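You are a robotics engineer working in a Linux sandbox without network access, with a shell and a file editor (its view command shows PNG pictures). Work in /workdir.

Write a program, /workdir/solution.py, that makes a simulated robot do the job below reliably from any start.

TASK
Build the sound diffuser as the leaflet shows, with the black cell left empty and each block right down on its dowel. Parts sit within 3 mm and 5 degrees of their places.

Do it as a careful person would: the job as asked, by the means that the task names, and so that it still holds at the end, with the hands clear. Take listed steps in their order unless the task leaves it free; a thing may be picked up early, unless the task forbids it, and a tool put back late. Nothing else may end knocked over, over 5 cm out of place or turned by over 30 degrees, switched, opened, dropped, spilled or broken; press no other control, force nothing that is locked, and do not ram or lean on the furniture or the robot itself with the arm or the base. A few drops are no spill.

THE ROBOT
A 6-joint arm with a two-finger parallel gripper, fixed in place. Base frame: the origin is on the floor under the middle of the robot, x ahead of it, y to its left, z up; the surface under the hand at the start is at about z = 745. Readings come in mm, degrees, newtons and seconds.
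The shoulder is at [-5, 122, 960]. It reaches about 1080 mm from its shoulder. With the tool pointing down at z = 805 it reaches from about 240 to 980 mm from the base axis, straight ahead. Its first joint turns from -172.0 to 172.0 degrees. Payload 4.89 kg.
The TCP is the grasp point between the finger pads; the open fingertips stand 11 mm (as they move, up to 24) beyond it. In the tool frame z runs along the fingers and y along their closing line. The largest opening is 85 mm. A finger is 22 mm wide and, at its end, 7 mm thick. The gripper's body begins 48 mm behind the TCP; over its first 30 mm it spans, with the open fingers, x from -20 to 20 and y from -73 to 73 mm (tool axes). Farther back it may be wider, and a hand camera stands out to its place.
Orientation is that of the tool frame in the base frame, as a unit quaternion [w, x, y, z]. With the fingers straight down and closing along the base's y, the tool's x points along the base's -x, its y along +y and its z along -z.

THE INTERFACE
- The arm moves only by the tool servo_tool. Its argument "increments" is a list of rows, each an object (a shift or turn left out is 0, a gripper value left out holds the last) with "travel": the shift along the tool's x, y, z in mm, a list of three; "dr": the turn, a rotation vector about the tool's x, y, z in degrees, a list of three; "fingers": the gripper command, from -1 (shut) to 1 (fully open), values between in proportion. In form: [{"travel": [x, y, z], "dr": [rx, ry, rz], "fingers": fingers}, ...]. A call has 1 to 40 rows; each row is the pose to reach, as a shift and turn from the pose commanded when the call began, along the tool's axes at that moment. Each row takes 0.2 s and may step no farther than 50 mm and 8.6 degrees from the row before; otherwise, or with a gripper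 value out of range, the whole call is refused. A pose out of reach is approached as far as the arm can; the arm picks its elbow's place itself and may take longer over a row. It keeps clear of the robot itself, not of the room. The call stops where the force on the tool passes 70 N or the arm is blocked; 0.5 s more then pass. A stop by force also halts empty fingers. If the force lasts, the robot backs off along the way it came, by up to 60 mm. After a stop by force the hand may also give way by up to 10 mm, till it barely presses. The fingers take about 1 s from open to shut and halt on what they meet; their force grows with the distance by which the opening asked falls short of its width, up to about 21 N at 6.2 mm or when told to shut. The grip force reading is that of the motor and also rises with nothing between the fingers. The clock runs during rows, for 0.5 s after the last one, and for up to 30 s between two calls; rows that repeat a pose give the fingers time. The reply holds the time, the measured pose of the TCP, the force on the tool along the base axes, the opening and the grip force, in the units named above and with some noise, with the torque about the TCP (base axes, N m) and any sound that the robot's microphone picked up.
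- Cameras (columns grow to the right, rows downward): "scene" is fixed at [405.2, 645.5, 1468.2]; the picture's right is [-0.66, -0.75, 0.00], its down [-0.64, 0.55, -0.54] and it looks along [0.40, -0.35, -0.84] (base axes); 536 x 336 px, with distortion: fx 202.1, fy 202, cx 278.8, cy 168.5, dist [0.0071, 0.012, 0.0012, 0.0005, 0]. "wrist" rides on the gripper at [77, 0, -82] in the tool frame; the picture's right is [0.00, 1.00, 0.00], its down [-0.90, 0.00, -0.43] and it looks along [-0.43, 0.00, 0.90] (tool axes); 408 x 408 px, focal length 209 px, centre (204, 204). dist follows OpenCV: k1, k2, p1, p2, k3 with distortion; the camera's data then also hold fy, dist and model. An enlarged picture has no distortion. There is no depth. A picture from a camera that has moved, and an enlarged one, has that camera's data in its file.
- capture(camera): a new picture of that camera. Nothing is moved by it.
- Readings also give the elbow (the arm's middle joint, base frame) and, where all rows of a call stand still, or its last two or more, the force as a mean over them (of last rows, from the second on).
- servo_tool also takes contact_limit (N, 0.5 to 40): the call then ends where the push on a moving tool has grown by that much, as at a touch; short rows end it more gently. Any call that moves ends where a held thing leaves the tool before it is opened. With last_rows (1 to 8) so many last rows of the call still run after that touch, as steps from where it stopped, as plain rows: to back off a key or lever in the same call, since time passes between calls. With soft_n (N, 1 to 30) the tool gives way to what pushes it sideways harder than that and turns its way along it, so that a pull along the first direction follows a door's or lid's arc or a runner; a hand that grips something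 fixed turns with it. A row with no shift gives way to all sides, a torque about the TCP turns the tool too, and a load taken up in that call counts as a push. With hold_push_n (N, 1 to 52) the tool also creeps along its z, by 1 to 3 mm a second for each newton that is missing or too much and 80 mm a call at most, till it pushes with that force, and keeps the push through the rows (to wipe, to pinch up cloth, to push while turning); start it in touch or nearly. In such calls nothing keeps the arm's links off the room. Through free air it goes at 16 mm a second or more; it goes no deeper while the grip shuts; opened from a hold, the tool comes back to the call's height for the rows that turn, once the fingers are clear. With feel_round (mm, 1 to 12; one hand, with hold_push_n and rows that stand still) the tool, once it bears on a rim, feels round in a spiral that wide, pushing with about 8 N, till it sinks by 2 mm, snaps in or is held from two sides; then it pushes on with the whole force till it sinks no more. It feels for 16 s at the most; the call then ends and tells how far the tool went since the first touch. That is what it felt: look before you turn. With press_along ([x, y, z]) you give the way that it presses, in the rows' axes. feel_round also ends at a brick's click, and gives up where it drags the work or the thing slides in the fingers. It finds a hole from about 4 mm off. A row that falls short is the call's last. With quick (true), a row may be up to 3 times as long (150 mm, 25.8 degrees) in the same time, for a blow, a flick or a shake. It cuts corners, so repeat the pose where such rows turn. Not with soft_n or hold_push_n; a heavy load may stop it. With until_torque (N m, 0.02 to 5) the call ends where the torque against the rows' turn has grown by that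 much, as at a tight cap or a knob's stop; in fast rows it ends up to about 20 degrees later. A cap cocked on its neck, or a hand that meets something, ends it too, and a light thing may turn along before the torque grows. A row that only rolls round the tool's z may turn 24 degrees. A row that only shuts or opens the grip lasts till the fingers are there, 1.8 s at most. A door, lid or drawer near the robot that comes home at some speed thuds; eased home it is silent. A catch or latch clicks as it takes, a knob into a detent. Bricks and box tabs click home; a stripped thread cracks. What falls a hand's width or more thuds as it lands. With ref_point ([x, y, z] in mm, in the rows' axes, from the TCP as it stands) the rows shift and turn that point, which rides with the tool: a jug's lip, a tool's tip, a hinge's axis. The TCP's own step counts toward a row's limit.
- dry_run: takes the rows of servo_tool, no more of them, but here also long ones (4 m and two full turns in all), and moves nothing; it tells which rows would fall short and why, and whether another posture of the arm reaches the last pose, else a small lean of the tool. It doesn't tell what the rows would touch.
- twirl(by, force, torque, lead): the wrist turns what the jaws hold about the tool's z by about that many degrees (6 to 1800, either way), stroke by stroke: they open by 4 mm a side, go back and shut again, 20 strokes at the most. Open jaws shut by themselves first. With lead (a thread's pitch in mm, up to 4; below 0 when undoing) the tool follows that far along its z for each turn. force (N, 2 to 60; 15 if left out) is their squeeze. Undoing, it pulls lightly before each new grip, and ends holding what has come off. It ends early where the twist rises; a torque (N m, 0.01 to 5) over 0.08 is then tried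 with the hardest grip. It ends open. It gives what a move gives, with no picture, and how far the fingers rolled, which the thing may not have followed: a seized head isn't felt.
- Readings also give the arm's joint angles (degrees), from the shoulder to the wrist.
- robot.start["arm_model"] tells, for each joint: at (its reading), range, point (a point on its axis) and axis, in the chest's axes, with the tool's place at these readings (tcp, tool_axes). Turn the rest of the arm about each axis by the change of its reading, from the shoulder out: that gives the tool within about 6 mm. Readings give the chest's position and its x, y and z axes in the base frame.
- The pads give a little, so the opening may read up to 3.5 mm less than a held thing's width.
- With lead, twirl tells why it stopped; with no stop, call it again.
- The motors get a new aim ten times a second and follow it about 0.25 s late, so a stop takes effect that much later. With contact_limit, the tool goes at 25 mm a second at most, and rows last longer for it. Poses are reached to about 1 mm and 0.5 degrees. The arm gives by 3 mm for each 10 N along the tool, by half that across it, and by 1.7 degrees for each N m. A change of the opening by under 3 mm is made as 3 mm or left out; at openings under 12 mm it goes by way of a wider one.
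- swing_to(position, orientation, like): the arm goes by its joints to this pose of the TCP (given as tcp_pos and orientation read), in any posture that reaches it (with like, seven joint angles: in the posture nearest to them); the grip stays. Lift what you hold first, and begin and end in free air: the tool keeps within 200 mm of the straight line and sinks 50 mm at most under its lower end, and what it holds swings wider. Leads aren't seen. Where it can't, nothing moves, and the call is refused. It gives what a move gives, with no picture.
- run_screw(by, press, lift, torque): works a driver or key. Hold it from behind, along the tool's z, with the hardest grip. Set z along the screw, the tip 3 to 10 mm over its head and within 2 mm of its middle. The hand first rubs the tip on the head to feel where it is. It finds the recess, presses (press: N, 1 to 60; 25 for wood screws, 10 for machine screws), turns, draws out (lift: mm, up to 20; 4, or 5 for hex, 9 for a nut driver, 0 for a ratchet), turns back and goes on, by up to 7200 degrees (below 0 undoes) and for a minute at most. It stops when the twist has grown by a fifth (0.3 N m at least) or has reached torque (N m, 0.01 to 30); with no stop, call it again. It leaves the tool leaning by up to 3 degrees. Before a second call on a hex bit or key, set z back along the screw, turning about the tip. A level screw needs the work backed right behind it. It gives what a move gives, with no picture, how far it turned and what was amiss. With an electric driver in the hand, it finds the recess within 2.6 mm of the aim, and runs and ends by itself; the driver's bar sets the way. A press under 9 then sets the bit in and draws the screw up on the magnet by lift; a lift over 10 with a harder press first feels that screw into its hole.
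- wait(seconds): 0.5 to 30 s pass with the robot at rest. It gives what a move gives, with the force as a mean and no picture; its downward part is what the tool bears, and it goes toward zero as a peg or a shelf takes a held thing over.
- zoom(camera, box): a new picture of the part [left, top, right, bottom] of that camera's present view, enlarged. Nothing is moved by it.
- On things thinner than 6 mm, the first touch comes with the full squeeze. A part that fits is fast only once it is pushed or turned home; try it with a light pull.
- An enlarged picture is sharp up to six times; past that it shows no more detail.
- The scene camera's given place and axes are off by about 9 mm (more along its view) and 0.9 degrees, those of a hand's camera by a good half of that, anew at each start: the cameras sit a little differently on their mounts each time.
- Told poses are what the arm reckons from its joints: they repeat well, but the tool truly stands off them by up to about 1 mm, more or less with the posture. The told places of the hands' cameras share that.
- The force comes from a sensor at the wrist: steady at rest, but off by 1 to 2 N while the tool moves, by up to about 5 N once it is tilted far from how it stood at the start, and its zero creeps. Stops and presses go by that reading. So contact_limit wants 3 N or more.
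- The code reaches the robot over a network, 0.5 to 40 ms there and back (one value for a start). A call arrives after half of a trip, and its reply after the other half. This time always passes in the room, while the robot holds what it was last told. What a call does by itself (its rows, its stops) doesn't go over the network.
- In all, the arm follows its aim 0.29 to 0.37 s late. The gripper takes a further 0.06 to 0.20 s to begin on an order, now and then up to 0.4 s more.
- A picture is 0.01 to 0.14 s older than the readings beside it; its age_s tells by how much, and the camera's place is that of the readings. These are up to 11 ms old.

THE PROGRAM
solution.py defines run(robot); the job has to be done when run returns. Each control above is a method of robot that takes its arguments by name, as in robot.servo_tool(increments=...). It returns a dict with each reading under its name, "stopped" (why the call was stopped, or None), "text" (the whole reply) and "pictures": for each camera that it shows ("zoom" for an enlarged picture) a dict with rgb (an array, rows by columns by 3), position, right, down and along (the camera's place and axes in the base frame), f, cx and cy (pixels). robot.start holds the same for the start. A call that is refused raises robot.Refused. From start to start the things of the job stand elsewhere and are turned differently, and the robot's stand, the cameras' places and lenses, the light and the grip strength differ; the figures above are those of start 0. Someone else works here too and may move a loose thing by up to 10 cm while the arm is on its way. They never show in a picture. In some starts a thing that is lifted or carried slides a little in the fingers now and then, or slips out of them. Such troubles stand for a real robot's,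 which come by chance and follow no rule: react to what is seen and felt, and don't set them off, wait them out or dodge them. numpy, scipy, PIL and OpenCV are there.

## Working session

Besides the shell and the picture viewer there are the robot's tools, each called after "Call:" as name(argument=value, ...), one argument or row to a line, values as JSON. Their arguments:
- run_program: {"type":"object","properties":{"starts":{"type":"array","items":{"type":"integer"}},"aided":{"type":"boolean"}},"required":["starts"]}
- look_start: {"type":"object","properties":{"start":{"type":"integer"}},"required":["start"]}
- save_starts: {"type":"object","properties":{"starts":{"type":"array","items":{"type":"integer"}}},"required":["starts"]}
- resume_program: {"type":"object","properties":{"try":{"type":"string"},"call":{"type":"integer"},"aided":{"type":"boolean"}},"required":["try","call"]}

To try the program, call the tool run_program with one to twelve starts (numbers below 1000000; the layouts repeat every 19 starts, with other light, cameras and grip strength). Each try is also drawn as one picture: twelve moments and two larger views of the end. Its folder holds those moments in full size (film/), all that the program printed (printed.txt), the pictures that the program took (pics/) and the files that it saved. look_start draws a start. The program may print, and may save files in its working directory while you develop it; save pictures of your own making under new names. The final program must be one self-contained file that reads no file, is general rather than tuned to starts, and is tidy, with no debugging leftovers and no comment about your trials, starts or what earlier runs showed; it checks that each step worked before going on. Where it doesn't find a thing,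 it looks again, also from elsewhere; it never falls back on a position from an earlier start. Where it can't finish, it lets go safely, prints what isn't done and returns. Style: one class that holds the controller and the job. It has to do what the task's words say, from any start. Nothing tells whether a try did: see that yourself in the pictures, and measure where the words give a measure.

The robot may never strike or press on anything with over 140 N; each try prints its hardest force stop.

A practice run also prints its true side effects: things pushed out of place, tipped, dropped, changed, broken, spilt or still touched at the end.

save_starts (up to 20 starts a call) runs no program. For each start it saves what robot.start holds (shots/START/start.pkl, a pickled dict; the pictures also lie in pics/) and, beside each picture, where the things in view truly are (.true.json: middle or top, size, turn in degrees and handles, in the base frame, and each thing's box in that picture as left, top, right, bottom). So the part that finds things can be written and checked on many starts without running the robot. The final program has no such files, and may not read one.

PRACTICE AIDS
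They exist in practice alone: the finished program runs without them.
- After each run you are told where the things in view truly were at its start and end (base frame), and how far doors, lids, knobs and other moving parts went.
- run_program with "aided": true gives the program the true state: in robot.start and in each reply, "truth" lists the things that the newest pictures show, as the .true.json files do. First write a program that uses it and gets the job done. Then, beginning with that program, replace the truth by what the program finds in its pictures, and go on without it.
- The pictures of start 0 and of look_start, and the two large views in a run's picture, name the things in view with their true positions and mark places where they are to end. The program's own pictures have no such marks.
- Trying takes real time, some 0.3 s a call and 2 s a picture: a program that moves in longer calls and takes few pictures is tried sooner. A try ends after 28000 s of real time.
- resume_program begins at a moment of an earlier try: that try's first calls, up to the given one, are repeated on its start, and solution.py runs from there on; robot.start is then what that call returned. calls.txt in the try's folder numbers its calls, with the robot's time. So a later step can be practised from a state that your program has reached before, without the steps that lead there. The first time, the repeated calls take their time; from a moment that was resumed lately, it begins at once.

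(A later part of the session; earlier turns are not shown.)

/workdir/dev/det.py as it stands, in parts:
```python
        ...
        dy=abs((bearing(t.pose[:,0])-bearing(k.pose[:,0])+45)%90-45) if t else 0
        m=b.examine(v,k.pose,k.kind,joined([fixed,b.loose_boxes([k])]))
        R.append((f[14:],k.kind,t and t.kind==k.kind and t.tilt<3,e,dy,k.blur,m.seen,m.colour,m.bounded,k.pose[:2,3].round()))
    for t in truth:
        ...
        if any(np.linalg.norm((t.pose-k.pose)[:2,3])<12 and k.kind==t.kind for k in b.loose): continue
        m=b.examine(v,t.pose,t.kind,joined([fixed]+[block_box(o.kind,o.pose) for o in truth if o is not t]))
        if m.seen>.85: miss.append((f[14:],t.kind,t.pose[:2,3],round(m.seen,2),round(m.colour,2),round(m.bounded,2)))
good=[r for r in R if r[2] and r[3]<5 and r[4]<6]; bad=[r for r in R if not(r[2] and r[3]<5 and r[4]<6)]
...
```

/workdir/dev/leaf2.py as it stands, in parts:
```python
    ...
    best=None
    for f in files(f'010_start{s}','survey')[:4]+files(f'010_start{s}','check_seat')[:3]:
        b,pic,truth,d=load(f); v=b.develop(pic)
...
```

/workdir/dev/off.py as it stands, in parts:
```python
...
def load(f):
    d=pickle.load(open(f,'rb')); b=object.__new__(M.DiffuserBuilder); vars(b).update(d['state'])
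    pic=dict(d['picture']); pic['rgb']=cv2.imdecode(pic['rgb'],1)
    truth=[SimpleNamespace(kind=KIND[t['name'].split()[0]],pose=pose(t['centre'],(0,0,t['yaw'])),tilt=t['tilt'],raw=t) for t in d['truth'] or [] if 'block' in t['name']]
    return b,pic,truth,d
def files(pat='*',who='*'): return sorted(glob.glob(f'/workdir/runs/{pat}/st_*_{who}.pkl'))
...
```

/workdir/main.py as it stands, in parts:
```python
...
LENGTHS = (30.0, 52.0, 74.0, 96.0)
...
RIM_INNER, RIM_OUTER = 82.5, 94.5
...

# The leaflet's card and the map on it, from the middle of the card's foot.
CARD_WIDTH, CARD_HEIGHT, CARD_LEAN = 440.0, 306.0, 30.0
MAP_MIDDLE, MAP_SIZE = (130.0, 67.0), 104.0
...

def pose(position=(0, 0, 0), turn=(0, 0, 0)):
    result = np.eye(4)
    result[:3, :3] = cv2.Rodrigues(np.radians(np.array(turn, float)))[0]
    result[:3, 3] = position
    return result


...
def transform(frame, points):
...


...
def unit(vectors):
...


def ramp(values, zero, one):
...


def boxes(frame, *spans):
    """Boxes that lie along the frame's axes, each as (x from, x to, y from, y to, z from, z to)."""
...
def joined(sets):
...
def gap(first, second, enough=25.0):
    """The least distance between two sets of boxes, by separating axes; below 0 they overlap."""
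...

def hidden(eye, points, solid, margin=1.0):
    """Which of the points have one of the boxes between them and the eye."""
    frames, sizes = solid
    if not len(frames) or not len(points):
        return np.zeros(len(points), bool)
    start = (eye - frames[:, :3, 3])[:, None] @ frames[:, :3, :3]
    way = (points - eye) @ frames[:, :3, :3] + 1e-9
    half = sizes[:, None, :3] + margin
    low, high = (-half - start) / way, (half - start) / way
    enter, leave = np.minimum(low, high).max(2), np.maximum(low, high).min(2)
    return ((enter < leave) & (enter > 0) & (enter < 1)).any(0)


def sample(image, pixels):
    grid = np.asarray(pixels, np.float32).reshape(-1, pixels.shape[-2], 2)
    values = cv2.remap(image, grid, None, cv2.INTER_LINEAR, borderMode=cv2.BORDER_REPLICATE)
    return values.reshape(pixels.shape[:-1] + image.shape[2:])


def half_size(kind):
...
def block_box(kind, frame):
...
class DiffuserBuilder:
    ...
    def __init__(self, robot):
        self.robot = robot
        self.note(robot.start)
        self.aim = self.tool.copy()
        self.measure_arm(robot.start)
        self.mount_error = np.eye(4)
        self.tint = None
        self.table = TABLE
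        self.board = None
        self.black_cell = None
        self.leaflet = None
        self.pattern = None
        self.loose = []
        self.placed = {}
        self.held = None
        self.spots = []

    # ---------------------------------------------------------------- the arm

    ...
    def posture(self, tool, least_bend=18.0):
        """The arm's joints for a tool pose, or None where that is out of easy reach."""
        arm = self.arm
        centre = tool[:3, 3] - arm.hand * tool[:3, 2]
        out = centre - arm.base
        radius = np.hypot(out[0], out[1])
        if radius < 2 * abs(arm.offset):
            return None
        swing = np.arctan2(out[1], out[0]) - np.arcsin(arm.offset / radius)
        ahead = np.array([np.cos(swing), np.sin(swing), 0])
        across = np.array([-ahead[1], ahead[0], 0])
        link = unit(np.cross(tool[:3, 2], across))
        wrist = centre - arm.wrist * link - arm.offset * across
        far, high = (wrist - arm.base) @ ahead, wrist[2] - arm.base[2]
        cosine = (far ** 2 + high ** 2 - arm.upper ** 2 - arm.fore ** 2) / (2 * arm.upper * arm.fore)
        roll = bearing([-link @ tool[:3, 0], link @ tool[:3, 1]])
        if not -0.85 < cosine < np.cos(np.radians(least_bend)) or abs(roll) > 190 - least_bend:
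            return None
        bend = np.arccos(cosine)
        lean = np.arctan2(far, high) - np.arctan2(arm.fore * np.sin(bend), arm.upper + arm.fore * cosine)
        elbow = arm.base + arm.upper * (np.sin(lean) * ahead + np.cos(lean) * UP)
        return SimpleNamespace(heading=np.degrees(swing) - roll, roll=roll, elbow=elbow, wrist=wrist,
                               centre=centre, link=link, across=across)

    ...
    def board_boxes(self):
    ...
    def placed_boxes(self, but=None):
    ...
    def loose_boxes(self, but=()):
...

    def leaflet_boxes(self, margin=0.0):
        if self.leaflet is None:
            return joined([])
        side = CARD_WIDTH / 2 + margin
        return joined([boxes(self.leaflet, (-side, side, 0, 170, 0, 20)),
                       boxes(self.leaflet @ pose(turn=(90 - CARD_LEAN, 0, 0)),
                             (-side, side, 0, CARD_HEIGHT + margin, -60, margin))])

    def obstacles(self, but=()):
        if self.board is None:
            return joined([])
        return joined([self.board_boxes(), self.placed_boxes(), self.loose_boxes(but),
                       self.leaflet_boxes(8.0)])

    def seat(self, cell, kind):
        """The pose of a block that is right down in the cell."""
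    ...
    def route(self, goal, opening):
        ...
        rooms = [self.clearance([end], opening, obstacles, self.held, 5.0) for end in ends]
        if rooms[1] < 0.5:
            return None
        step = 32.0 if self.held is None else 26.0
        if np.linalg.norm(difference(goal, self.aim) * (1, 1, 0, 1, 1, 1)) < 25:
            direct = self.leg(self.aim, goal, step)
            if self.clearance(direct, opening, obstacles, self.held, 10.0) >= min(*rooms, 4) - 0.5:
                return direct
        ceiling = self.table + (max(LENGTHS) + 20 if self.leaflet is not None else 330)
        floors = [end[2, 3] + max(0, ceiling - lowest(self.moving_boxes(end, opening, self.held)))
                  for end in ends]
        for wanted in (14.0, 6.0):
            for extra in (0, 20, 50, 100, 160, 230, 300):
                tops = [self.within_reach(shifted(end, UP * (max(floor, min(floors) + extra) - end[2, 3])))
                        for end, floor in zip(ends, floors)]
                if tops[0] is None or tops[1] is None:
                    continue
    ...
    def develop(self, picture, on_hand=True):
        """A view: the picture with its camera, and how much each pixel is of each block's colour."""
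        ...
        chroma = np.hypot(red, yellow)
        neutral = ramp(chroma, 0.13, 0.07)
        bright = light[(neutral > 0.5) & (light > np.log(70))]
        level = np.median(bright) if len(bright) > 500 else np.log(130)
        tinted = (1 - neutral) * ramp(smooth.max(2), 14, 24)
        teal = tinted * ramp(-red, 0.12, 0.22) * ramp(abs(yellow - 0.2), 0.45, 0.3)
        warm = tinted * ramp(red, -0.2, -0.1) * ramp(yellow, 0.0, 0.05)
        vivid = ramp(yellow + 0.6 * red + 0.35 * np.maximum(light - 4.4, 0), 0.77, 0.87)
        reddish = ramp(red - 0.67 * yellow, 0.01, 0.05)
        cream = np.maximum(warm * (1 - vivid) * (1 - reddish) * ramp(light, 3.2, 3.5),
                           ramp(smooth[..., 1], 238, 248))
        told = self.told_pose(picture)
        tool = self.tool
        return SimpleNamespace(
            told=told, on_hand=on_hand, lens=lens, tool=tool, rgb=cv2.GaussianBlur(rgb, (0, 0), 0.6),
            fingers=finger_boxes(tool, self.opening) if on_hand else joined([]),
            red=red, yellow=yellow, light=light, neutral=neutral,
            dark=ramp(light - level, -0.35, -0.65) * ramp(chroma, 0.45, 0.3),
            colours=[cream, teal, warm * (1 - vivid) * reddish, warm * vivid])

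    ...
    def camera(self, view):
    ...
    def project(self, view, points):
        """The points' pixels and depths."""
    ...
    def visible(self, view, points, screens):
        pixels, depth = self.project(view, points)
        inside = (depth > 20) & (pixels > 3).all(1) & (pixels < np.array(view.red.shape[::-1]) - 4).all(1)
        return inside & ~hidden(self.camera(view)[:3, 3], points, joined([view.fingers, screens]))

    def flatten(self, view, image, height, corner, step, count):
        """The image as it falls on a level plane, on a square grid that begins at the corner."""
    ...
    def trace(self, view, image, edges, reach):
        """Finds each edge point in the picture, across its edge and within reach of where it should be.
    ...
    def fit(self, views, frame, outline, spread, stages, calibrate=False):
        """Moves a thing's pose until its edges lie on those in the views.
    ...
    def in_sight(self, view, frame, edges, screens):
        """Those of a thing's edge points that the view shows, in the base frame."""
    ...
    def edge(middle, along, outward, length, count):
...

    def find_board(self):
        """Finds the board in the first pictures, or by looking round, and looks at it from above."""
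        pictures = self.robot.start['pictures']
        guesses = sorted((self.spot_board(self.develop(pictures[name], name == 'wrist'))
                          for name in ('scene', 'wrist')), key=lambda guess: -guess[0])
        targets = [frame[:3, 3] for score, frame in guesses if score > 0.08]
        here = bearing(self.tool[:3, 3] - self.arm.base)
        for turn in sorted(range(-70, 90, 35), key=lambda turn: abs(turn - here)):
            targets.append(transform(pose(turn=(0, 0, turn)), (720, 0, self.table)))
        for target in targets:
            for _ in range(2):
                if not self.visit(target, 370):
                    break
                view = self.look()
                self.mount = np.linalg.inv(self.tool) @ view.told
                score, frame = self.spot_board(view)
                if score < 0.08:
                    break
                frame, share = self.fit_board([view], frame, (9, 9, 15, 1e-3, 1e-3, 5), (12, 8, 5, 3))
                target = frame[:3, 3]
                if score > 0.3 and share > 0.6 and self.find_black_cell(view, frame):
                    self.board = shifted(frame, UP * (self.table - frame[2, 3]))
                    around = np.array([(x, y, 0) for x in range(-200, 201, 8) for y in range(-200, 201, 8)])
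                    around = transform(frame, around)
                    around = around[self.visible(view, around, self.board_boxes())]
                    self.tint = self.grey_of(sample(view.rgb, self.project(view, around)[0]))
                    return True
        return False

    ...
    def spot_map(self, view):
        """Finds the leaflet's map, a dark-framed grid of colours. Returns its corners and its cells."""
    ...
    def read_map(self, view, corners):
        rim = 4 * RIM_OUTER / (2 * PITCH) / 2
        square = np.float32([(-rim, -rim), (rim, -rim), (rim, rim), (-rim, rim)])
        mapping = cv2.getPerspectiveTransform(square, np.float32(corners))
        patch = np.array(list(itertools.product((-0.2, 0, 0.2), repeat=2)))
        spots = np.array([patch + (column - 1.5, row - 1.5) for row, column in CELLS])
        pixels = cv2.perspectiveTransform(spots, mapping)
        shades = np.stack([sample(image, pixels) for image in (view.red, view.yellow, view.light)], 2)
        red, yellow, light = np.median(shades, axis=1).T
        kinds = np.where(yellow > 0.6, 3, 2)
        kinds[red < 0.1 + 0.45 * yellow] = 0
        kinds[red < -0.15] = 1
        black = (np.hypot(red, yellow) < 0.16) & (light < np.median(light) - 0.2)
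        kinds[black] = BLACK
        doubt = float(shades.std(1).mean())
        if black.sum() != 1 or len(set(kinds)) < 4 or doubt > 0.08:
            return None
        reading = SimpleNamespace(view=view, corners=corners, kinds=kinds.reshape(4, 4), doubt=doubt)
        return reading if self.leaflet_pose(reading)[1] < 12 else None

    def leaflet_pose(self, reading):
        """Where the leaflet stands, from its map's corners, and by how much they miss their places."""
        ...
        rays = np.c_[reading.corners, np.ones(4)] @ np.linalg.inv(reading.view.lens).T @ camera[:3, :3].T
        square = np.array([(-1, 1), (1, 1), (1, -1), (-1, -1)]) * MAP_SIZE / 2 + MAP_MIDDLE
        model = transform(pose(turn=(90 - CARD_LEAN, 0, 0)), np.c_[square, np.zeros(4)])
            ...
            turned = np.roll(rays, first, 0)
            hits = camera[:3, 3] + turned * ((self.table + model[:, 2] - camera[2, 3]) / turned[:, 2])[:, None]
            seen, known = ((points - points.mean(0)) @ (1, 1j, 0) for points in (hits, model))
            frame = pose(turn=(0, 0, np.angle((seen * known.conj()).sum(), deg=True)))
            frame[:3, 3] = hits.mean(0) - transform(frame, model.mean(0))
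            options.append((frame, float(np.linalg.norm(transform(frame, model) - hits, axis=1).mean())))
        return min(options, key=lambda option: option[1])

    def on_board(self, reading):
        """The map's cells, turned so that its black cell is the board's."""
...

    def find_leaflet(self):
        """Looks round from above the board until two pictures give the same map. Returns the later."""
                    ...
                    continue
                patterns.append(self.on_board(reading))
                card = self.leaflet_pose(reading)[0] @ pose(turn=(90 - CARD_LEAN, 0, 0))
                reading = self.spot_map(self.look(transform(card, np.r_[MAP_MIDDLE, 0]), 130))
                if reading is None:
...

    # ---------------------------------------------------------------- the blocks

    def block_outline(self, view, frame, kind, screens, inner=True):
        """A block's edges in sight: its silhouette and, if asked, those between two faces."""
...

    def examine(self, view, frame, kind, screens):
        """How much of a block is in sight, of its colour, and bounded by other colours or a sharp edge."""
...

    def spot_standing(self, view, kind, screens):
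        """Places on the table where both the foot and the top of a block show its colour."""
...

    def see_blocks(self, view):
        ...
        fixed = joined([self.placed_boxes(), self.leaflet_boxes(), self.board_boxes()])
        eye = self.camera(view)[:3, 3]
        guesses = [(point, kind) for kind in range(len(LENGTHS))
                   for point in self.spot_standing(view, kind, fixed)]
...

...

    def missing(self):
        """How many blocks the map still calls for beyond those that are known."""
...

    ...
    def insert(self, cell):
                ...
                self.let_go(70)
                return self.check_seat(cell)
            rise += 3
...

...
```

View /workdir/pics/m.png

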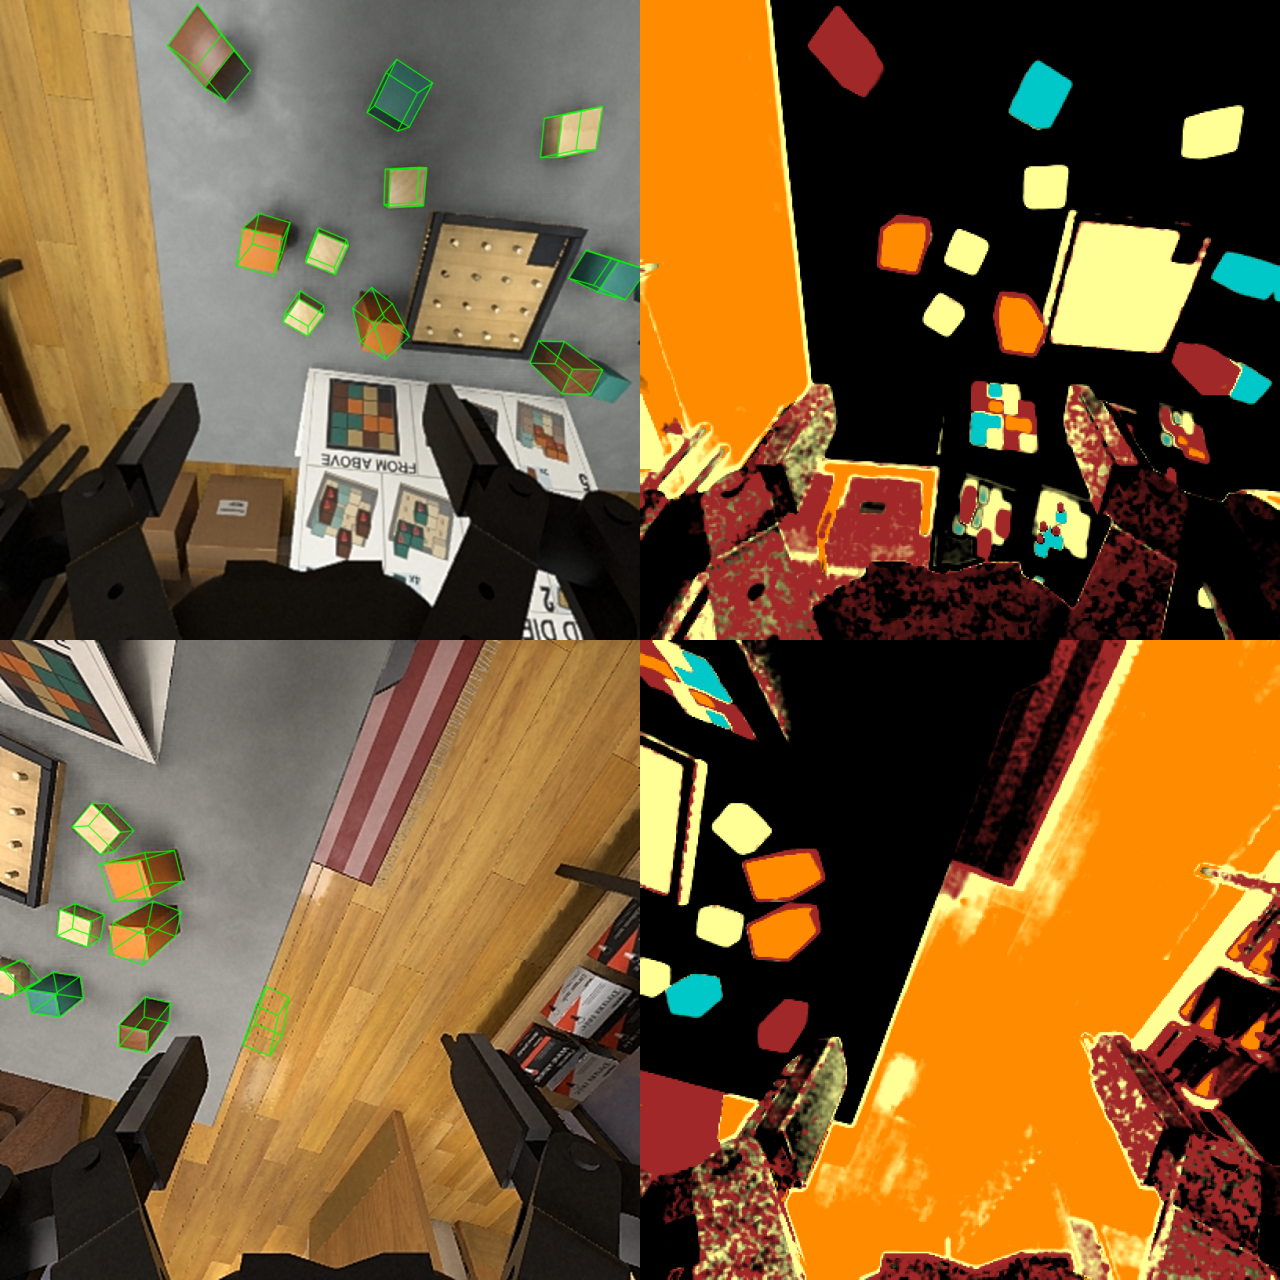

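```bash
cd /workdir/dev; cat > leaf3.py <<'E'
from off import *
from scipy.optimize import least_squares
for s in (4,6,7,8,9,10,11,12,13,15,17,18):
    F=files(f'010_start{s}'); b=load(F[-1])[0]; views=[]; out=''
    for f in F:
        if f.split('_',3)[-1][:-4] not in('survey','pick','check_seat','find_leaflet','find_board'): continue
        c,pic,truth,d=load(f); c.tint=b.tint; v=c.develop(pic); v.scr=joined([block_box(t.kind,t.pose) for t in truth]+([c.board_boxes()] if c.board is not None else [])); v.scr=(v.scr[0],v.scr[1]+[3,3,3,0]); views.append(v)
        if 'leaflet' in f:
            r=b.spot_map(v)
            if r: out+=f' {b.leaflet_pose(r)[1]:.1f}/{r.doubt:.3f}'
    if s==17: print(s,out); continue
    views=views[:40]
    def model(p):
        x,y,yaw,lean,w,z0,mx,my,ms=p
        card=b.leaflet@pose((x,y,0),(0,0,yaw))@pose(turn=(90-lean,0,0)); X,Y=np.eye(3)[:2]
        E=[b.edge(Y*z0,X,-Y,400,40)]+[b.edge(X*k*w/2+Y*100,Y,X*k,180,20) for k in(-1,1)]
        m=np.array([mx,my,0])
        for o,a in((X,Y),(-X,Y),(Y,X),(-Y,X)): E.append(b.edge(m+o*ms/2,a,-o,90,10))
        return card,E
    p=np.array([0,0,0,30,440,0,130,67,104.])
    for reach in(7,5,3,2):
        card,E=model(p); obs=[]
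        for v in views:
            P,A,O=(np.concatenate(q) for q in zip(*E)); P=transform(card,P); A=A@card[:3,:3].T; O=O@card[:3,:3].T
            keep=b.visible(v,P,v.scr)
            if keep.sum()<8 or (b.camera(v)[:3,3]-card[:3,3])@card[:3,2]<60: continue
            off,n,found=b.trace(v,v.rgb.mean(2)/60,(P[keep],A[keep],O[keep]),reach)
            obs.append((v,np.nonzero(keep)[0][found],(b.project(v,P[keep])[0]+n*off[:,None])[found],n[found]))
        def res(p):
            card,E=model(p); P=transform(card,np.concatenate([e[0] for e in E]))
            return np.concatenate([((b.project(v,P[i])[0]-q)*n).sum(1) for v,i,q,n in obs])
        r=least_squares(res,p,loss='cauchy',f_scale=.7); p=r.x
    print(s,p,np.median(abs(r.fun)).round(2),out)
E
python3 leaf3.py
```

```text
4 [ -2.92  -3.37  -0.21  29.88 433.54   6.44 132.43  70.4  103.32] 0.16  0.3/0.011 0.3/0.006
6 [ -4.29  -5.01  -0.1   29.81 434.82   6.99 132.88  71.28 102.88] 0.28  1.7/0.017 0.2/0.010
7 [  0.    -3.18  -0.03  29.86 428.19   5.87 129.43  70.18 102.99] 0.15  1.3/0.012 0.4/0.011
8 [  2.92  -4.29  -0.21  29.82 420.65   6.22 125.91  70.22 103.45] 0.14  10.9/0.059 0.7/0.015 0.1/0.008
9 [  4.24  -3.18  -0.13  29.84 421.95   5.85 126.26  69.97 103.33] 0.27  0.2/0.011 0.0/0.005
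10 [ -5.51  -4.93   0.02  29.81 438.26   7.16 134.8   71.19 103.3 ] 0.12  0.3/0.008 0.9/0.007
11 [ -2.43  -4.21   0.12  29.36 432.36   6.73 131.84  70.9  102.87] 0.2  0.5/0.011 0.1/0.006
12 [  3.41  -3.41   0.    29.56 421.45   5.82 125.81  70.03 102.96] 0.2  0.8/0.015 0.5/0.008 0.4/0.008 0.3/0.006
13 [ -1.49  -3.9    0.01  29.93 429.2    6.63 130.2   70.53 103.58] 0.12  0.5/0.007 0.7/0.006
15 [  2.75  -2.28   0.04  30.03 420.43   6.12 125.78  70.12 103.81] 0.15  0.2/0.009 0.6/0.008
17  9.8/0.059 10.0/0.074
18 [ -2.79  -5.18   0.27  30.17 435.18   7.09 133.35  70.84 103.45] 0.26  0.2/0.012 0.8/0.010
```

```bash
cd /workdir; cp main.py dev/main_v1.py; python3 - <<'E'
s=open('main.py').read()
def cut(a,b,new):
    global s
    i=s.index(a); j=s.index(b,i); s=s[:i]+new+s[j:]
def rep(a,b):
    global s
    assert s.count(a)==1,(a,s.count(a)); s=s.replace(a,b)

cut("# The leaflet's card and the map","def pose(",'''# The leaflet: its frame is on the table, under the map's middle in the plane of the leaning card.
CARD_RIGHT, CARD_LEFT, CARD_HEIGHT, CARD_LEAN = 85.0, -365.0, 310.0, 30.0
MAP_HEIGHT, MAP_SIZE = 70.5, 103.3

OPEN = 85.0
RELEASE = 49.0
MOST_TILT = 63.0
CEILING = max(LENGTHS) + 20
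UP = np.array([0.0, 0.0, 1.0])

# Points on the three faces and nine edges that a cube shows to an eye beyond its corner (1, 1, 1).
FACE_PROBES = np.array([np.roll((1, a, b), axis) for axis in range(3)
                        for a in (-0.65, 0, 0.65) for b in (-0.65, 0, 0.65)])
EDGE_PROBES = np.array([[np.roll((along, a, b), axis) for along in (-0.72, -0.24, 0.24, 0.72)]
                        for axis in range(3) for a, b in ((1, 1), (1, -1), (-1, 1))])


''')
cut("def hidden(","def sample(",'''def hits(eye, ways, solid, margin=1.0):
    """How far along each way from the eye the first of the boxes lies, in lengths of that way."""
    frames, sizes = solid
    start = (eye - frames[:, :3, 3])[:, None] @ frames[:, :3, :3]
    ways = ways @ frames[:, :3, :3] + 1e-9
    half = sizes[:, None, :3] + margin
    low, high = (-half - start) / ways, (half - start) / ways
    enter, leave = np.minimum(low, high).max(2), np.maximum(low, high).min(2)
    return np.where((enter < leave) & (enter > 0), enter, np.inf).min(0, initial=np.inf)


''')
rep("return inside & ~hidden(self.camera(view)[:3, 3], points, joined([view.fingers, screens]))",
    "eye = self.camera(view)[:3, 3]\n        return inside & (hits(eye, points - eye, joined([view.fingers, screens])) > 1)")
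rep("def pose(position=(0, 0, 0), turn=(0, 0, 0)):",'''def poses(positions, turns):
    result = np.tile(np.eye(4), (len(positions), 1, 1))
    result[:, :3, :3] = Rotation.from_rotvec(turns, degrees=True).as_matrix()
    result[:, :3, 3] = positions
    return result


def pose(position=(0, 0, 0), turn=(0, 0, 0)):''')
rep("        self.leaflet = None\n","        self.leaflet = None\n        self.card_left = CARD_LEFT\n")
rep("        self.spots = []\n","        self.spots = []\n        self.dice = np.random.default_rng(0)\n")
rep("if radius < 2 * abs(arm.offset):","if radius < 2 * abs(arm.offset) or -tool[2, 2] < np.cos(np.radians(MOST_TILT + 18 - least_bend)):")
cut("    def leaflet_boxes","    def obstacles",'''    def card(self):
        return self.leaflet @ pose(turn=(90 - CARD_LEAN, 0, 0))

    def leaflet_boxes(self, margin=0.0):
        if self.leaflet is None:
            return joined([])
        sides = (self.card_left - margin, CARD_RIGHT + margin)
        return joined([boxes(self.leaflet, (*sides, 0, 170, 0, 8)),
                       boxes(self.card(), (*sides, 0, CARD_HEIGHT + 2 * margin, -12, margin)),
                       boxes(self.leaflet, (sides[0] + 100, sides[1] - 100, 120, 170, 0, 200))])

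''')
rep("self.leaflet_boxes(8.0)])","self.leaflet_boxes(3.0)])")
rep("(max(LENGTHS) + 20 if self.leaflet is not None else 330)","(CEILING if self.leaflet is not None else 330)")
# colours
rep("""        reddish = ramp(red - 0.67""","""        vivid = cv2.dilate(vivid * warm, np.ones((3, 3)))
        reddish = ramp(red - 0.67""")
rep("red=red, yellow=yellow, light=light, neutral=neutral,","red=red, yellow=yellow, light=light, neutral=neutral, lines={},")
# leaflet
rep("or doubt > 0.08:","or doubt > 0.04:")
rep("self.leaflet_pose(reading)[1] < 12","self.leaflet_pose(reading)[1] < 8")
rep("* MAP_SIZE / 2 + MAP_MIDDLE","* MAP_SIZE / 2 + (0, MAP_HEIGHT)")
rep("np.r_[MAP_MIDDLE, 0]), 130))","(0, MAP_HEIGHT, 0)), 130))")
s=s.replace("hits = camera[:3, 3] + turned","ends = camera[:3, 3] + turned").replace("in (hits, model))","in (ends, model))").replace("hits.mean(0) - transform","ends.mean(0) - transform").replace("model) - hits, axis","model) - ends, axis")
rep("    def on_board(self, reading):","    def pattern_of(self, reading):"); s=s.replace("self.on_board(reading)","self.pattern_of(reading)")
cut("    # ---------------------------------------------------------------- the blocks","    def block_outline",'''    def measure_card(self, views):
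        """Finds the card's left edge, where its white ends."""
        across = np.arange(CARD_LEFT - 20, CARD_LEFT + 60)
        points = transform(self.card(), [[(x, y, 0) for x in across] for y in range(20, 131, 10)])
        edges = []
        for view in views:
            seen = self.visible(view, points.reshape(-1, 3), self.loose_boxes()).reshape(points.shape[:2])
            sight = unit(self.camera(view)[:3, 3] - points[0, 0]) @ self.card()[:3, 2]
            if seen.all(1).sum() >= 4 and sight > 0.3:
                profile = np.median(sample(view.light, self.project(view, points[seen.all(1)])[0]), axis=0)
                rise = np.convolve(profile, np.repeat((0.2, -0.2), 5), 'valid')
                if rise.max() > 0.15:
                    edges.append(across[rise.argmax()] + 4.5)
        if edges:
            self.card_left = min(edges) - 1

    # ---------------------------------------------------------------- seeing blocks

    def cover(self, view, but=(), but_cell=None):
        """For every second pixel, the depth of the nearest known thing and the colours it may have."""
        size = np.array(view.light.shape) // 2
        cover = SimpleNamespace(view=view, depth=np.full(size, np.inf), colours=np.zeros((*size, 4), bool))
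        self.paint(cover, joined([view.fingers, self.leaflet_boxes(2.0)]), range(4))
        self.paint(cover, self.board_boxes(), [0])
        for cell, kind in self.placed.items():
            if cell != but_cell:
                self.paint(cover, block_box(kind, self.seat(cell, kind)), [kind])
        for block in self.loose:
            if not any(block is other for other in but):
                self.paint(cover, block_box(block.kind, block.pose), [block.kind])
        return cover

    def paint(self, cover, solid, kinds):
        view = cover.view
        camera = self.camera(view)
        to_way = np.linalg.inv(view.lens).T @ camera[:3, :3].T
        signs = np.array(list(itertools.product((-1, 1), repeat=3)))
        for frame, size in zip(*solid):
            pixels = self.project(view, transform(frame, signs * (size[:3] + 1.5)))[0]
            low, high = np.clip([pixels.min(0) / 2, pixels.max(0) / 2 + 2], 0, cover.depth.shape[::-1]).astype(int)
            part = np.s_[low[1]:high[1], low[0]:high[0]]
            rows, columns = 2 * np.mgrid[part] + 0.5
            ways = np.stack([columns, rows, np.ones_like(rows)], 2).reshape(-1, 3) @ to_way
            depth = hits(camera[:3, 3], ways, (frame[None], size[None]), 1.5).reshape(rows.shape)
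            cover.colours[part][depth < cover.depth[part] - 5] = False
            cover.colours[part][np.isfinite(depth) & (depth < cover.depth[part] + 5)] |= np.isin(range(4), kinds)
            cover.depth[part] = np.minimum(cover.depth[part], depth)

    @staticmethod
    def lines(view, blur):
        """For each of eight directions, how near each pixel is to an edge that runs that way."""
        if not view.lines:
            image = cv2.GaussianBlur(np.log(view.rgb + 20), (0, 0), 0.8)
            dx, dy = (cv2.Sobel(image, cv2.CV_32F, *order) / 8 for order in ((1, 0), (0, 1)))
            thin = cv2.Canny(np.int16(dx * 1e4), np.int16(dy * 1e4), 50, 80, L2gradient=True) / 255
            tensor = [cv2.GaussianBlur(part.sum(2), (0, 0), 1.2) for part in (dy * dy - dx * dx, -2 * dx * dy)]
            strength = np.hypot(*tensor) + 1e-9
            weight = thin * ramp(np.sqrt(strength), 0.006, 0.022)
            view.lines[0] = np.float32([
                weight * ramp((tensor[0] * np.cos(angle) + tensor[1] * np.sin(angle)) / strength, 0.55, 0.87)
                for angle in np.arange(8) * np.pi / 4])
        if blur not in view.lines:
            view.lines[blur] = np.minimum(1, [cv2.GaussianBlur(image, (0, 0), blur) * blur * 2.9
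                                              for image in view.lines[0]])
        return view.lines[blur]

    def rate(self, cover, frames, kind, slack):
        """How well a view bears out a block at each of the poses, give or take the slack.

        seen is the share of the block in sight. Of that, colour is the share that has the block's
        colour and edges the share of its edges that show; spill is where the colour runs on outside.
        """
        view, half = cover.view, half_size(kind)
        camera = self.camera(view)
        axes = camera[:3, :3].T @ frames[:, :3, :3]
        middle = (frames[:, :3, 3] - camera[:3, 3]) @ camera[:3, :3]
        eye = -(middle[:, None] @ axes)[:, 0]
        facing = np.maximum(abs(eye) - half, 0) / np.linalg.norm(eye, axis=1, keepdims=True)
        corner = (axes * (np.sign(eye) * half)[:, None]).transpose(0, 2, 1)
        scale = view.lens[0, 0] / max(40.0, np.median(middle[:, 2]))
        limit = np.array(view.light.shape[::-1]) - 2

        def project(probes):
            points = (middle[:, None] + probes.reshape(-1, 3) @ corner) @ view.lens.T
            depth = np.maximum(points[..., 2], 1)
            return points[..., :2] / depth[..., None], depth

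        def probe(pixels, depth):
            held = np.clip(pixels, 1, limit)
            u, v = np.rint(held[..., 0]).astype(int), np.rint(held[..., 1]).astype(int)
            shown = (held[..., 0] == pixels[..., 0]) & (held[..., 1] == pixels[..., 1])
            shown &= depth < cover.depth[v // 2, u // 2] + 6
            colour = view.colours[kind][v, u]
            return u, v, shown, colour, colour * ~cover.colours[v // 2, u // 2, kind]

        def shares(weights, shown, *values):
            weights = weights / (weights.sum(1, keepdims=True) + 1e-9) * shown
            seen = weights.sum(1)
            return [seen] + [(weights * value).sum(1) / (seen + 1e-9) for value in values]

        _, _, shown, colour, fresh = probe(*project(FACE_PROBES))
        seen, colour, fresh = shares(np.repeat(facing / half, 9, axis=1), shown, colour, fresh)
        pixels, depth = project(EDGE_PROBES)
        along = np.repeat(pixels[:, 3::4] - pixels[:, ::4], 4, axis=1)
        length = np.hypot(along[..., 0], along[..., 1]) + 1e-9
        faces = np.repeat((facing > 0) @ (EDGE_PROBES[:, 0].T == 1).astype(int), 4, axis=1)
        u, v, shown, _, _ = probe(pixels, depth)
        way = np.rint(np.arctan2(along[..., 1], along[..., 0]) * 8 / np.pi).astype(int) % 8
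        lines = self.lines(view, 1.5 ** round(np.log(max(1.0, slack * scale)) / np.log(1.5)))
        traced, edges = shares(length * np.array([0, 1, 0.5])[faces], shown, lines[way, v, u])
        normal = along[..., ::-1] * (1, -1) / length[..., None]
        outward = np.sign(np.einsum('npi,npi->np', normal, pixels - pixels.mean(1, keepdims=True)))
        _, _, shown, _, beyond = probe(pixels + normal * outward[..., None] * (3 + (1 + slack) * scale), depth)
        rounded, spill = shares(length * (faces == 1), shown, beyond)
        score = seen * (fresh - 2 * (1 - colour)) - rounded * spill + 2 * traced * (edges - 0.3)
        return SimpleNamespace(score=score, seen=seen, colour=colour, edges=edges, spill=spill)

    def climb(self, covers, frames, kind, spread, keep=1):
        """The best pose near any of the given ones, by ever smaller changes of about the spread."""
        reach, shrink = max(spread[:3]), 1.0
        while True:
            slack = max(0.7, 0.6 * reach * shrink)
            scores = sum(self.rate(cover, frames.reshape(-1, 4, 4), kind, slack).score for cover in covers)
            if frames.ndim == 4:
                scores = scores.reshape(frames.shape[:2])
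                frames, scores = frames[np.arange(len(frames)), scores.argmax(1)], scores.max(1)
            frames = frames[np.argsort(-scores)[:keep]]
            if reach * shrink < 0.5:
                return frames[0]
            steps = self.dice.normal(size=(len(frames), 12 * np.count_nonzero(spread), 6)) * spread * shrink
            steps[:, 0] = 0
            changes = poses(*np.hsplit(steps.reshape(-1, 6), 2)).reshape(*steps.shape[:2], 4, 4)
            frames, keep, shrink = frames[:, None] @ changes, (keep + 1) // 2, 0.7 * shrink

''')
cut("    def block_outline","    def spot_standing",'''    def block_outline(self, view, frame, kind, screens):
        """A block's edges in sight: its silhouette and those between two faces."""
        half = half_size(kind) - 0.15
        eye = transform(np.linalg.inv(frame), self.camera(view)[:3, 3])
        axes, edges = np.eye(3), []
        for i, j, k in ((0, 1, 2), (1, 2, 0), (2, 0, 1)):
            for a, b in itertools.product((-1, 1), repeat=2):
                middle = a * half[i] * axes[i] + b * half[j] * axes[j]
                sight = unit(eye - middle)
                facing = (a * sight[i], b * sight[j])
                if facing[0] * facing[1] < 0 or min(facing) > 0.2:
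                    edges.append(self.edge(middle, axes[k], a * axes[i] + b * axes[j],
                                           2 * half[k] - 8, int(half[k] / 2)))
        return self.in_sight(view, frame, edges, screens)

    def locate(self, covers, frames, kind, spread, screens, keep=1):
        """The block that best explains the views, starting from the poses, and how well it does."""
        frame = self.climb(covers, frames, kind, np.array(spread, float), keep)
        frame, _ = self.fit([cover.view for cover in covers], frame,
                            lambda view, at: self.block_outline(view, at, kind, screens),
                            np.maximum(spread, 1e-3), [(reach, lambda view: view.rgb) for reach in (1.5, 1)])
        ratings = [vars(self.rate(cover, frame[None], kind, 1.0)) for cover in covers]
        seen = np.array([rating['seen'][0] for rating in ratings]) + 1e-9
        match = SimpleNamespace(**{name: float(seen @ [rating[name][0] for rating in ratings] / seen.sum())
                                   for name in ratings[0]})
        match.pose, match.good = frame, match.colour > 0.8 and match.edges > 0.6 and match.spill < 0.45
        return match

''')
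cut("    def spot_standing","    def missing",'''    def spot_standing(self, view, kind):
        """Places on the table where both the foot and the top of a block show its colour."""
        step, count = 3.0, 400
        corner = self.board[:2, 3] - step * count / 2
        radius = np.hypot(*np.meshgrid(*[np.arange(-12, 13) * step] * 2))
        disc, ring = (np.float32(mask / mask.sum()) for mask in (radius < 20, (radius > 28) & (radius < 36)))
        flats = [self.flatten(view, view.colours[kind], self.table + height, corner, step, count)
                 .astype(np.float32) for height in (0, LENGTHS[kind])]
        filled = np.minimum(*(cv2.filter2D(flat, -1, disc) for flat in flats))
        score = filled - 0.6 * cv2.filter2D(np.minimum(*flats), -1, ring)
        rows, columns = np.nonzero((score >= cv2.dilate(score, np.ones((9, 9)))) & (score > 0.45))
        order = np.argsort(-score[rows, columns])[:20]
        points = np.c_[corner + step * np.c_[columns, rows][order],
                       np.full(len(order), self.table + LENGTHS[kind] / 2)]
        return points[abs(transform(np.linalg.inv(self.board), points)[:, :2]).max(1, initial=0) > RIM_OUTER + 12]

    def blur_of(self, view, frame):
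        """The length on the table that a pixel spans at a pose."""
        way = self.camera(view)[:3, 3] - frame[:3, 3]
        return way @ way / max(way[2], 1.0) / view.lens[0, 0]

    def see_blocks(self, view):
        """Brings the list of loose blocks up to date with what the view shows."""
        fallen = [block for block in self.loose if not self.stands(block.kind, block.pose)]
        cover = self.cover(view, [block for block in self.loose if self.stands(block.kind, block.pose)])
        screens = [self.placed_boxes(), self.leaflet_boxes(), self.board_boxes()]
        screens += [block_box(block.kind, block.pose) for block in fallen]
        eye = self.camera(view)[:3, 3]
        guesses = [(point, kind) for kind in range(len(LENGTHS)) for point in self.spot_standing(view, kind)]
        yaws = poses(np.zeros((9, 3)), np.arange(0, 90, 10)[:, None] * UP)
        found = []
        for point, kind in sorted(guesses, key=lambda guess: np.linalg.norm(guess[0][:2] - eye[:2])):
            frames = pose(point) @ yaws
            first = self.rate(cover, frames, kind, 3.0)
            if self.blur_of(view, frames[0]) > 6 or first.seen.max() < 0.5 or first.score.max() < 0:
                continue
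            match = self.locate([cover], frames, kind, (4, 4, 0, 0, 0, 7), joined(screens), 4)
            box = block_box(kind, match.pose)
            if match.good and match.seen > 0.6 and gap(box, joined(screens)) > -5:
                found.append(SimpleNamespace(kind=kind, pose=match.pose, view=view, match=match,
                                             blur=self.blur_of(view, match.pose) / match.seen ** 2))
                screens.append(box)
                self.paint(cover, box, [kind])
        self.loose = fallen + found

    def stands(self, kind, frame):
        return frame[2, 2] > 0.999 and abs(frame[2, 3] - self.table - LENGTHS[kind] / 2) < 1

''')
open('main.py','w').write(s)
o=open('dev/off.py').read()
o=o.replace("    pic=dict(d","""    if not hasattr(b,'dice'):
        b.dice=np.random.default_rng(0); b.card_left=CARD_LEFT+8
        if b.leaflet is not None: b.leaflet=b.leaflet@pose((130,-3.5,0))
    pic=dict(d""")
open('dev/off.py','w').write(o)
d=open('dev/det.py').read()
d=d.replace("m=b.examine(v,k.pose,k.kind,joined([fixed,b.loose_boxes([k])]))","m=k.match").replace("m.seen,m.colour,m.bounded,k.pose[:2,3].round()","m.seen,m.colour,m.edges,m.spill,k.pose[:2,3].round()")
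d=d.replace("""        m=b.examine(v,t.pose,t.kind,joined([fixed]+[block_box(o.kind,o.pose) for o in truth if o is not t]))
        if m.seen>.85: miss.append((f[14:],t.kind,t.pose[:2,3],round(m.seen,2),round(m.colour,2),round(m.bounded,2)))""",
"""        if not b.visible(v,t.pose[None,:3,3],fixed)[0] or b.blur_of(v,t.pose)>5.5: continue
        keep=b.loose; b.loose=[o for o in truth if o is not t]; m=b.locate([b.cover(v)],t.pose[None],t.kind,(1,1,0,0,0,1),fixed); b.loose=keep
        if m.seen>.85: miss.append((f[14:],t.kind,t.pose[:2,3],np.array([m.seen,m.colour,m.edges,m.spill])))""")
d=d.replace("r[3:9]","r[3:10]").replace("r[9])","r[10])").replace("bounded","edges spill")
open('dev/det.py','w').write(d)
E
cd dev; python3 det.py 22
```

```text
time 38.760284185409546 good 839 bad 14 missed 11
e dy blur seen colour edges spill
[[0.11 0.02 0.63 0.66 0.84 0.63 0.  ]
 [0.22 0.05 0.88 0.74 0.9  0.68 0.  ]
 [0.88 0.47 2.29 1.   0.99 0.83 0.  ]
 [2.26 2.15 5.12 1.   1.   0.97 0.06]
 [3.14 3.38 8.1  1.   1.   1.   0.18]]
010_start12/st_036_survey.pkl 3 True [1.05 8.92 6.31 0.83 1.   0.8  0.  ] [ 850. -271.]
010_start13/st_037_survey.pkl 0 False [228.64  17.46   4.62   0.72   0.81   0.63   0.13] [242. 130.]
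010_start13/st_179_pick.pkl 3 True [ 7.44 28.05  2.36  0.72  0.89  0.65  0.  ] [703. 568.]
010_start15/st_055_pick.pkl 3 True [ 2.91 15.09  2.4   0.8   0.97  0.67  0.18] [ 30. 615.]
010_start18/st_035_survey.pkl 3 False [307.64  19.95   9.32   0.8    1.     0.69   0.43] [1079.  102.]
010_start18/st_049_pick.pkl 3 True [ 3.08 13.62  2.13  0.82  1.    0.81  0.  ] [684.  50.]
010_start18/st_109_pick.pkl 3 True [6.79 3.93 2.24 0.61 1.   0.73 0.  ] [661. 621.]
010_start4/st_035_survey.pkl 3 True [257.18  22.26   8.54   0.78   1.     0.7    0.34] [1078.   75.]
010_start6/st_047_survey.pkl 3 False [388.15   0.59   5.27   1.     1.     0.66   0.22] [1060. -562.]
010_start7/st_055_pick.pkl 3 True [ 5.07 14.69  1.14  0.76  0.9   0.73  0.  ] [695.  47.]
010_start8/st_059_survey.pkl 0 False [285.74  17.81   5.83   0.82   0.95   0.71   0.07] [292. 150.]
010_start9/st_114_pick.pkl 2 True [2.32 7.27 2.29 0.83 0.87 0.71 0.  ] [587. 551.]
010_start9/st_126_pick.pkl 3 True [ 4.18 16.81  2.63  0.81  1.    0.65  0.  ] [531. 173.]
010_start9/st_150_pick.pkl 2 True [ 6.23 15.54  1.42  0.78  0.81  0.67  0.  ] [571. 634.]
miss 010_start10/st_067_pick.pkl 3 [718. 145.] [0.9  0.8  0.77 0.  ]
miss 010_start11/st_033_survey.pkl 0 [594. 503.] [1.   0.99 0.54 0.  ]
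miss 010_start11/st_033_survey.pkl 1 [679. 469.] [1.   0.96 0.59 0.  ]
miss 010_start6/st_033_survey.pkl 0 [ 505. -648.] [0.88 0.99 0.55 0.  ]
miss 010_start6/st_037_survey.pkl 0 [ 505. -648.] [1.   0.95 0.57 0.  ]
miss 010_start6/st_045_survey.pkl 0 [ 505. -648.] [1.   0.96 0.55 0.  ]
miss 010_start7/st_033_survey.pkl 1 [729. 452.] [1.   1.   0.59 0.  ]
miss 010_start7/st_039_survey.pkl 2 [645. 588.] [1.   1.   0.58 0.  ]
miss 010_start7/st_041_survey.pkl 3 [783. 609.] [1.   1.   0.59 0.  ]
miss 010_start8/st_053_survey.pkl 2 [619. 497.] [1.   0.99 0.6  0.  ]
miss 010_start8/st_059_survey.pkl 0 [649.  83.] [1.   0.73 0.94 0.  ]
```

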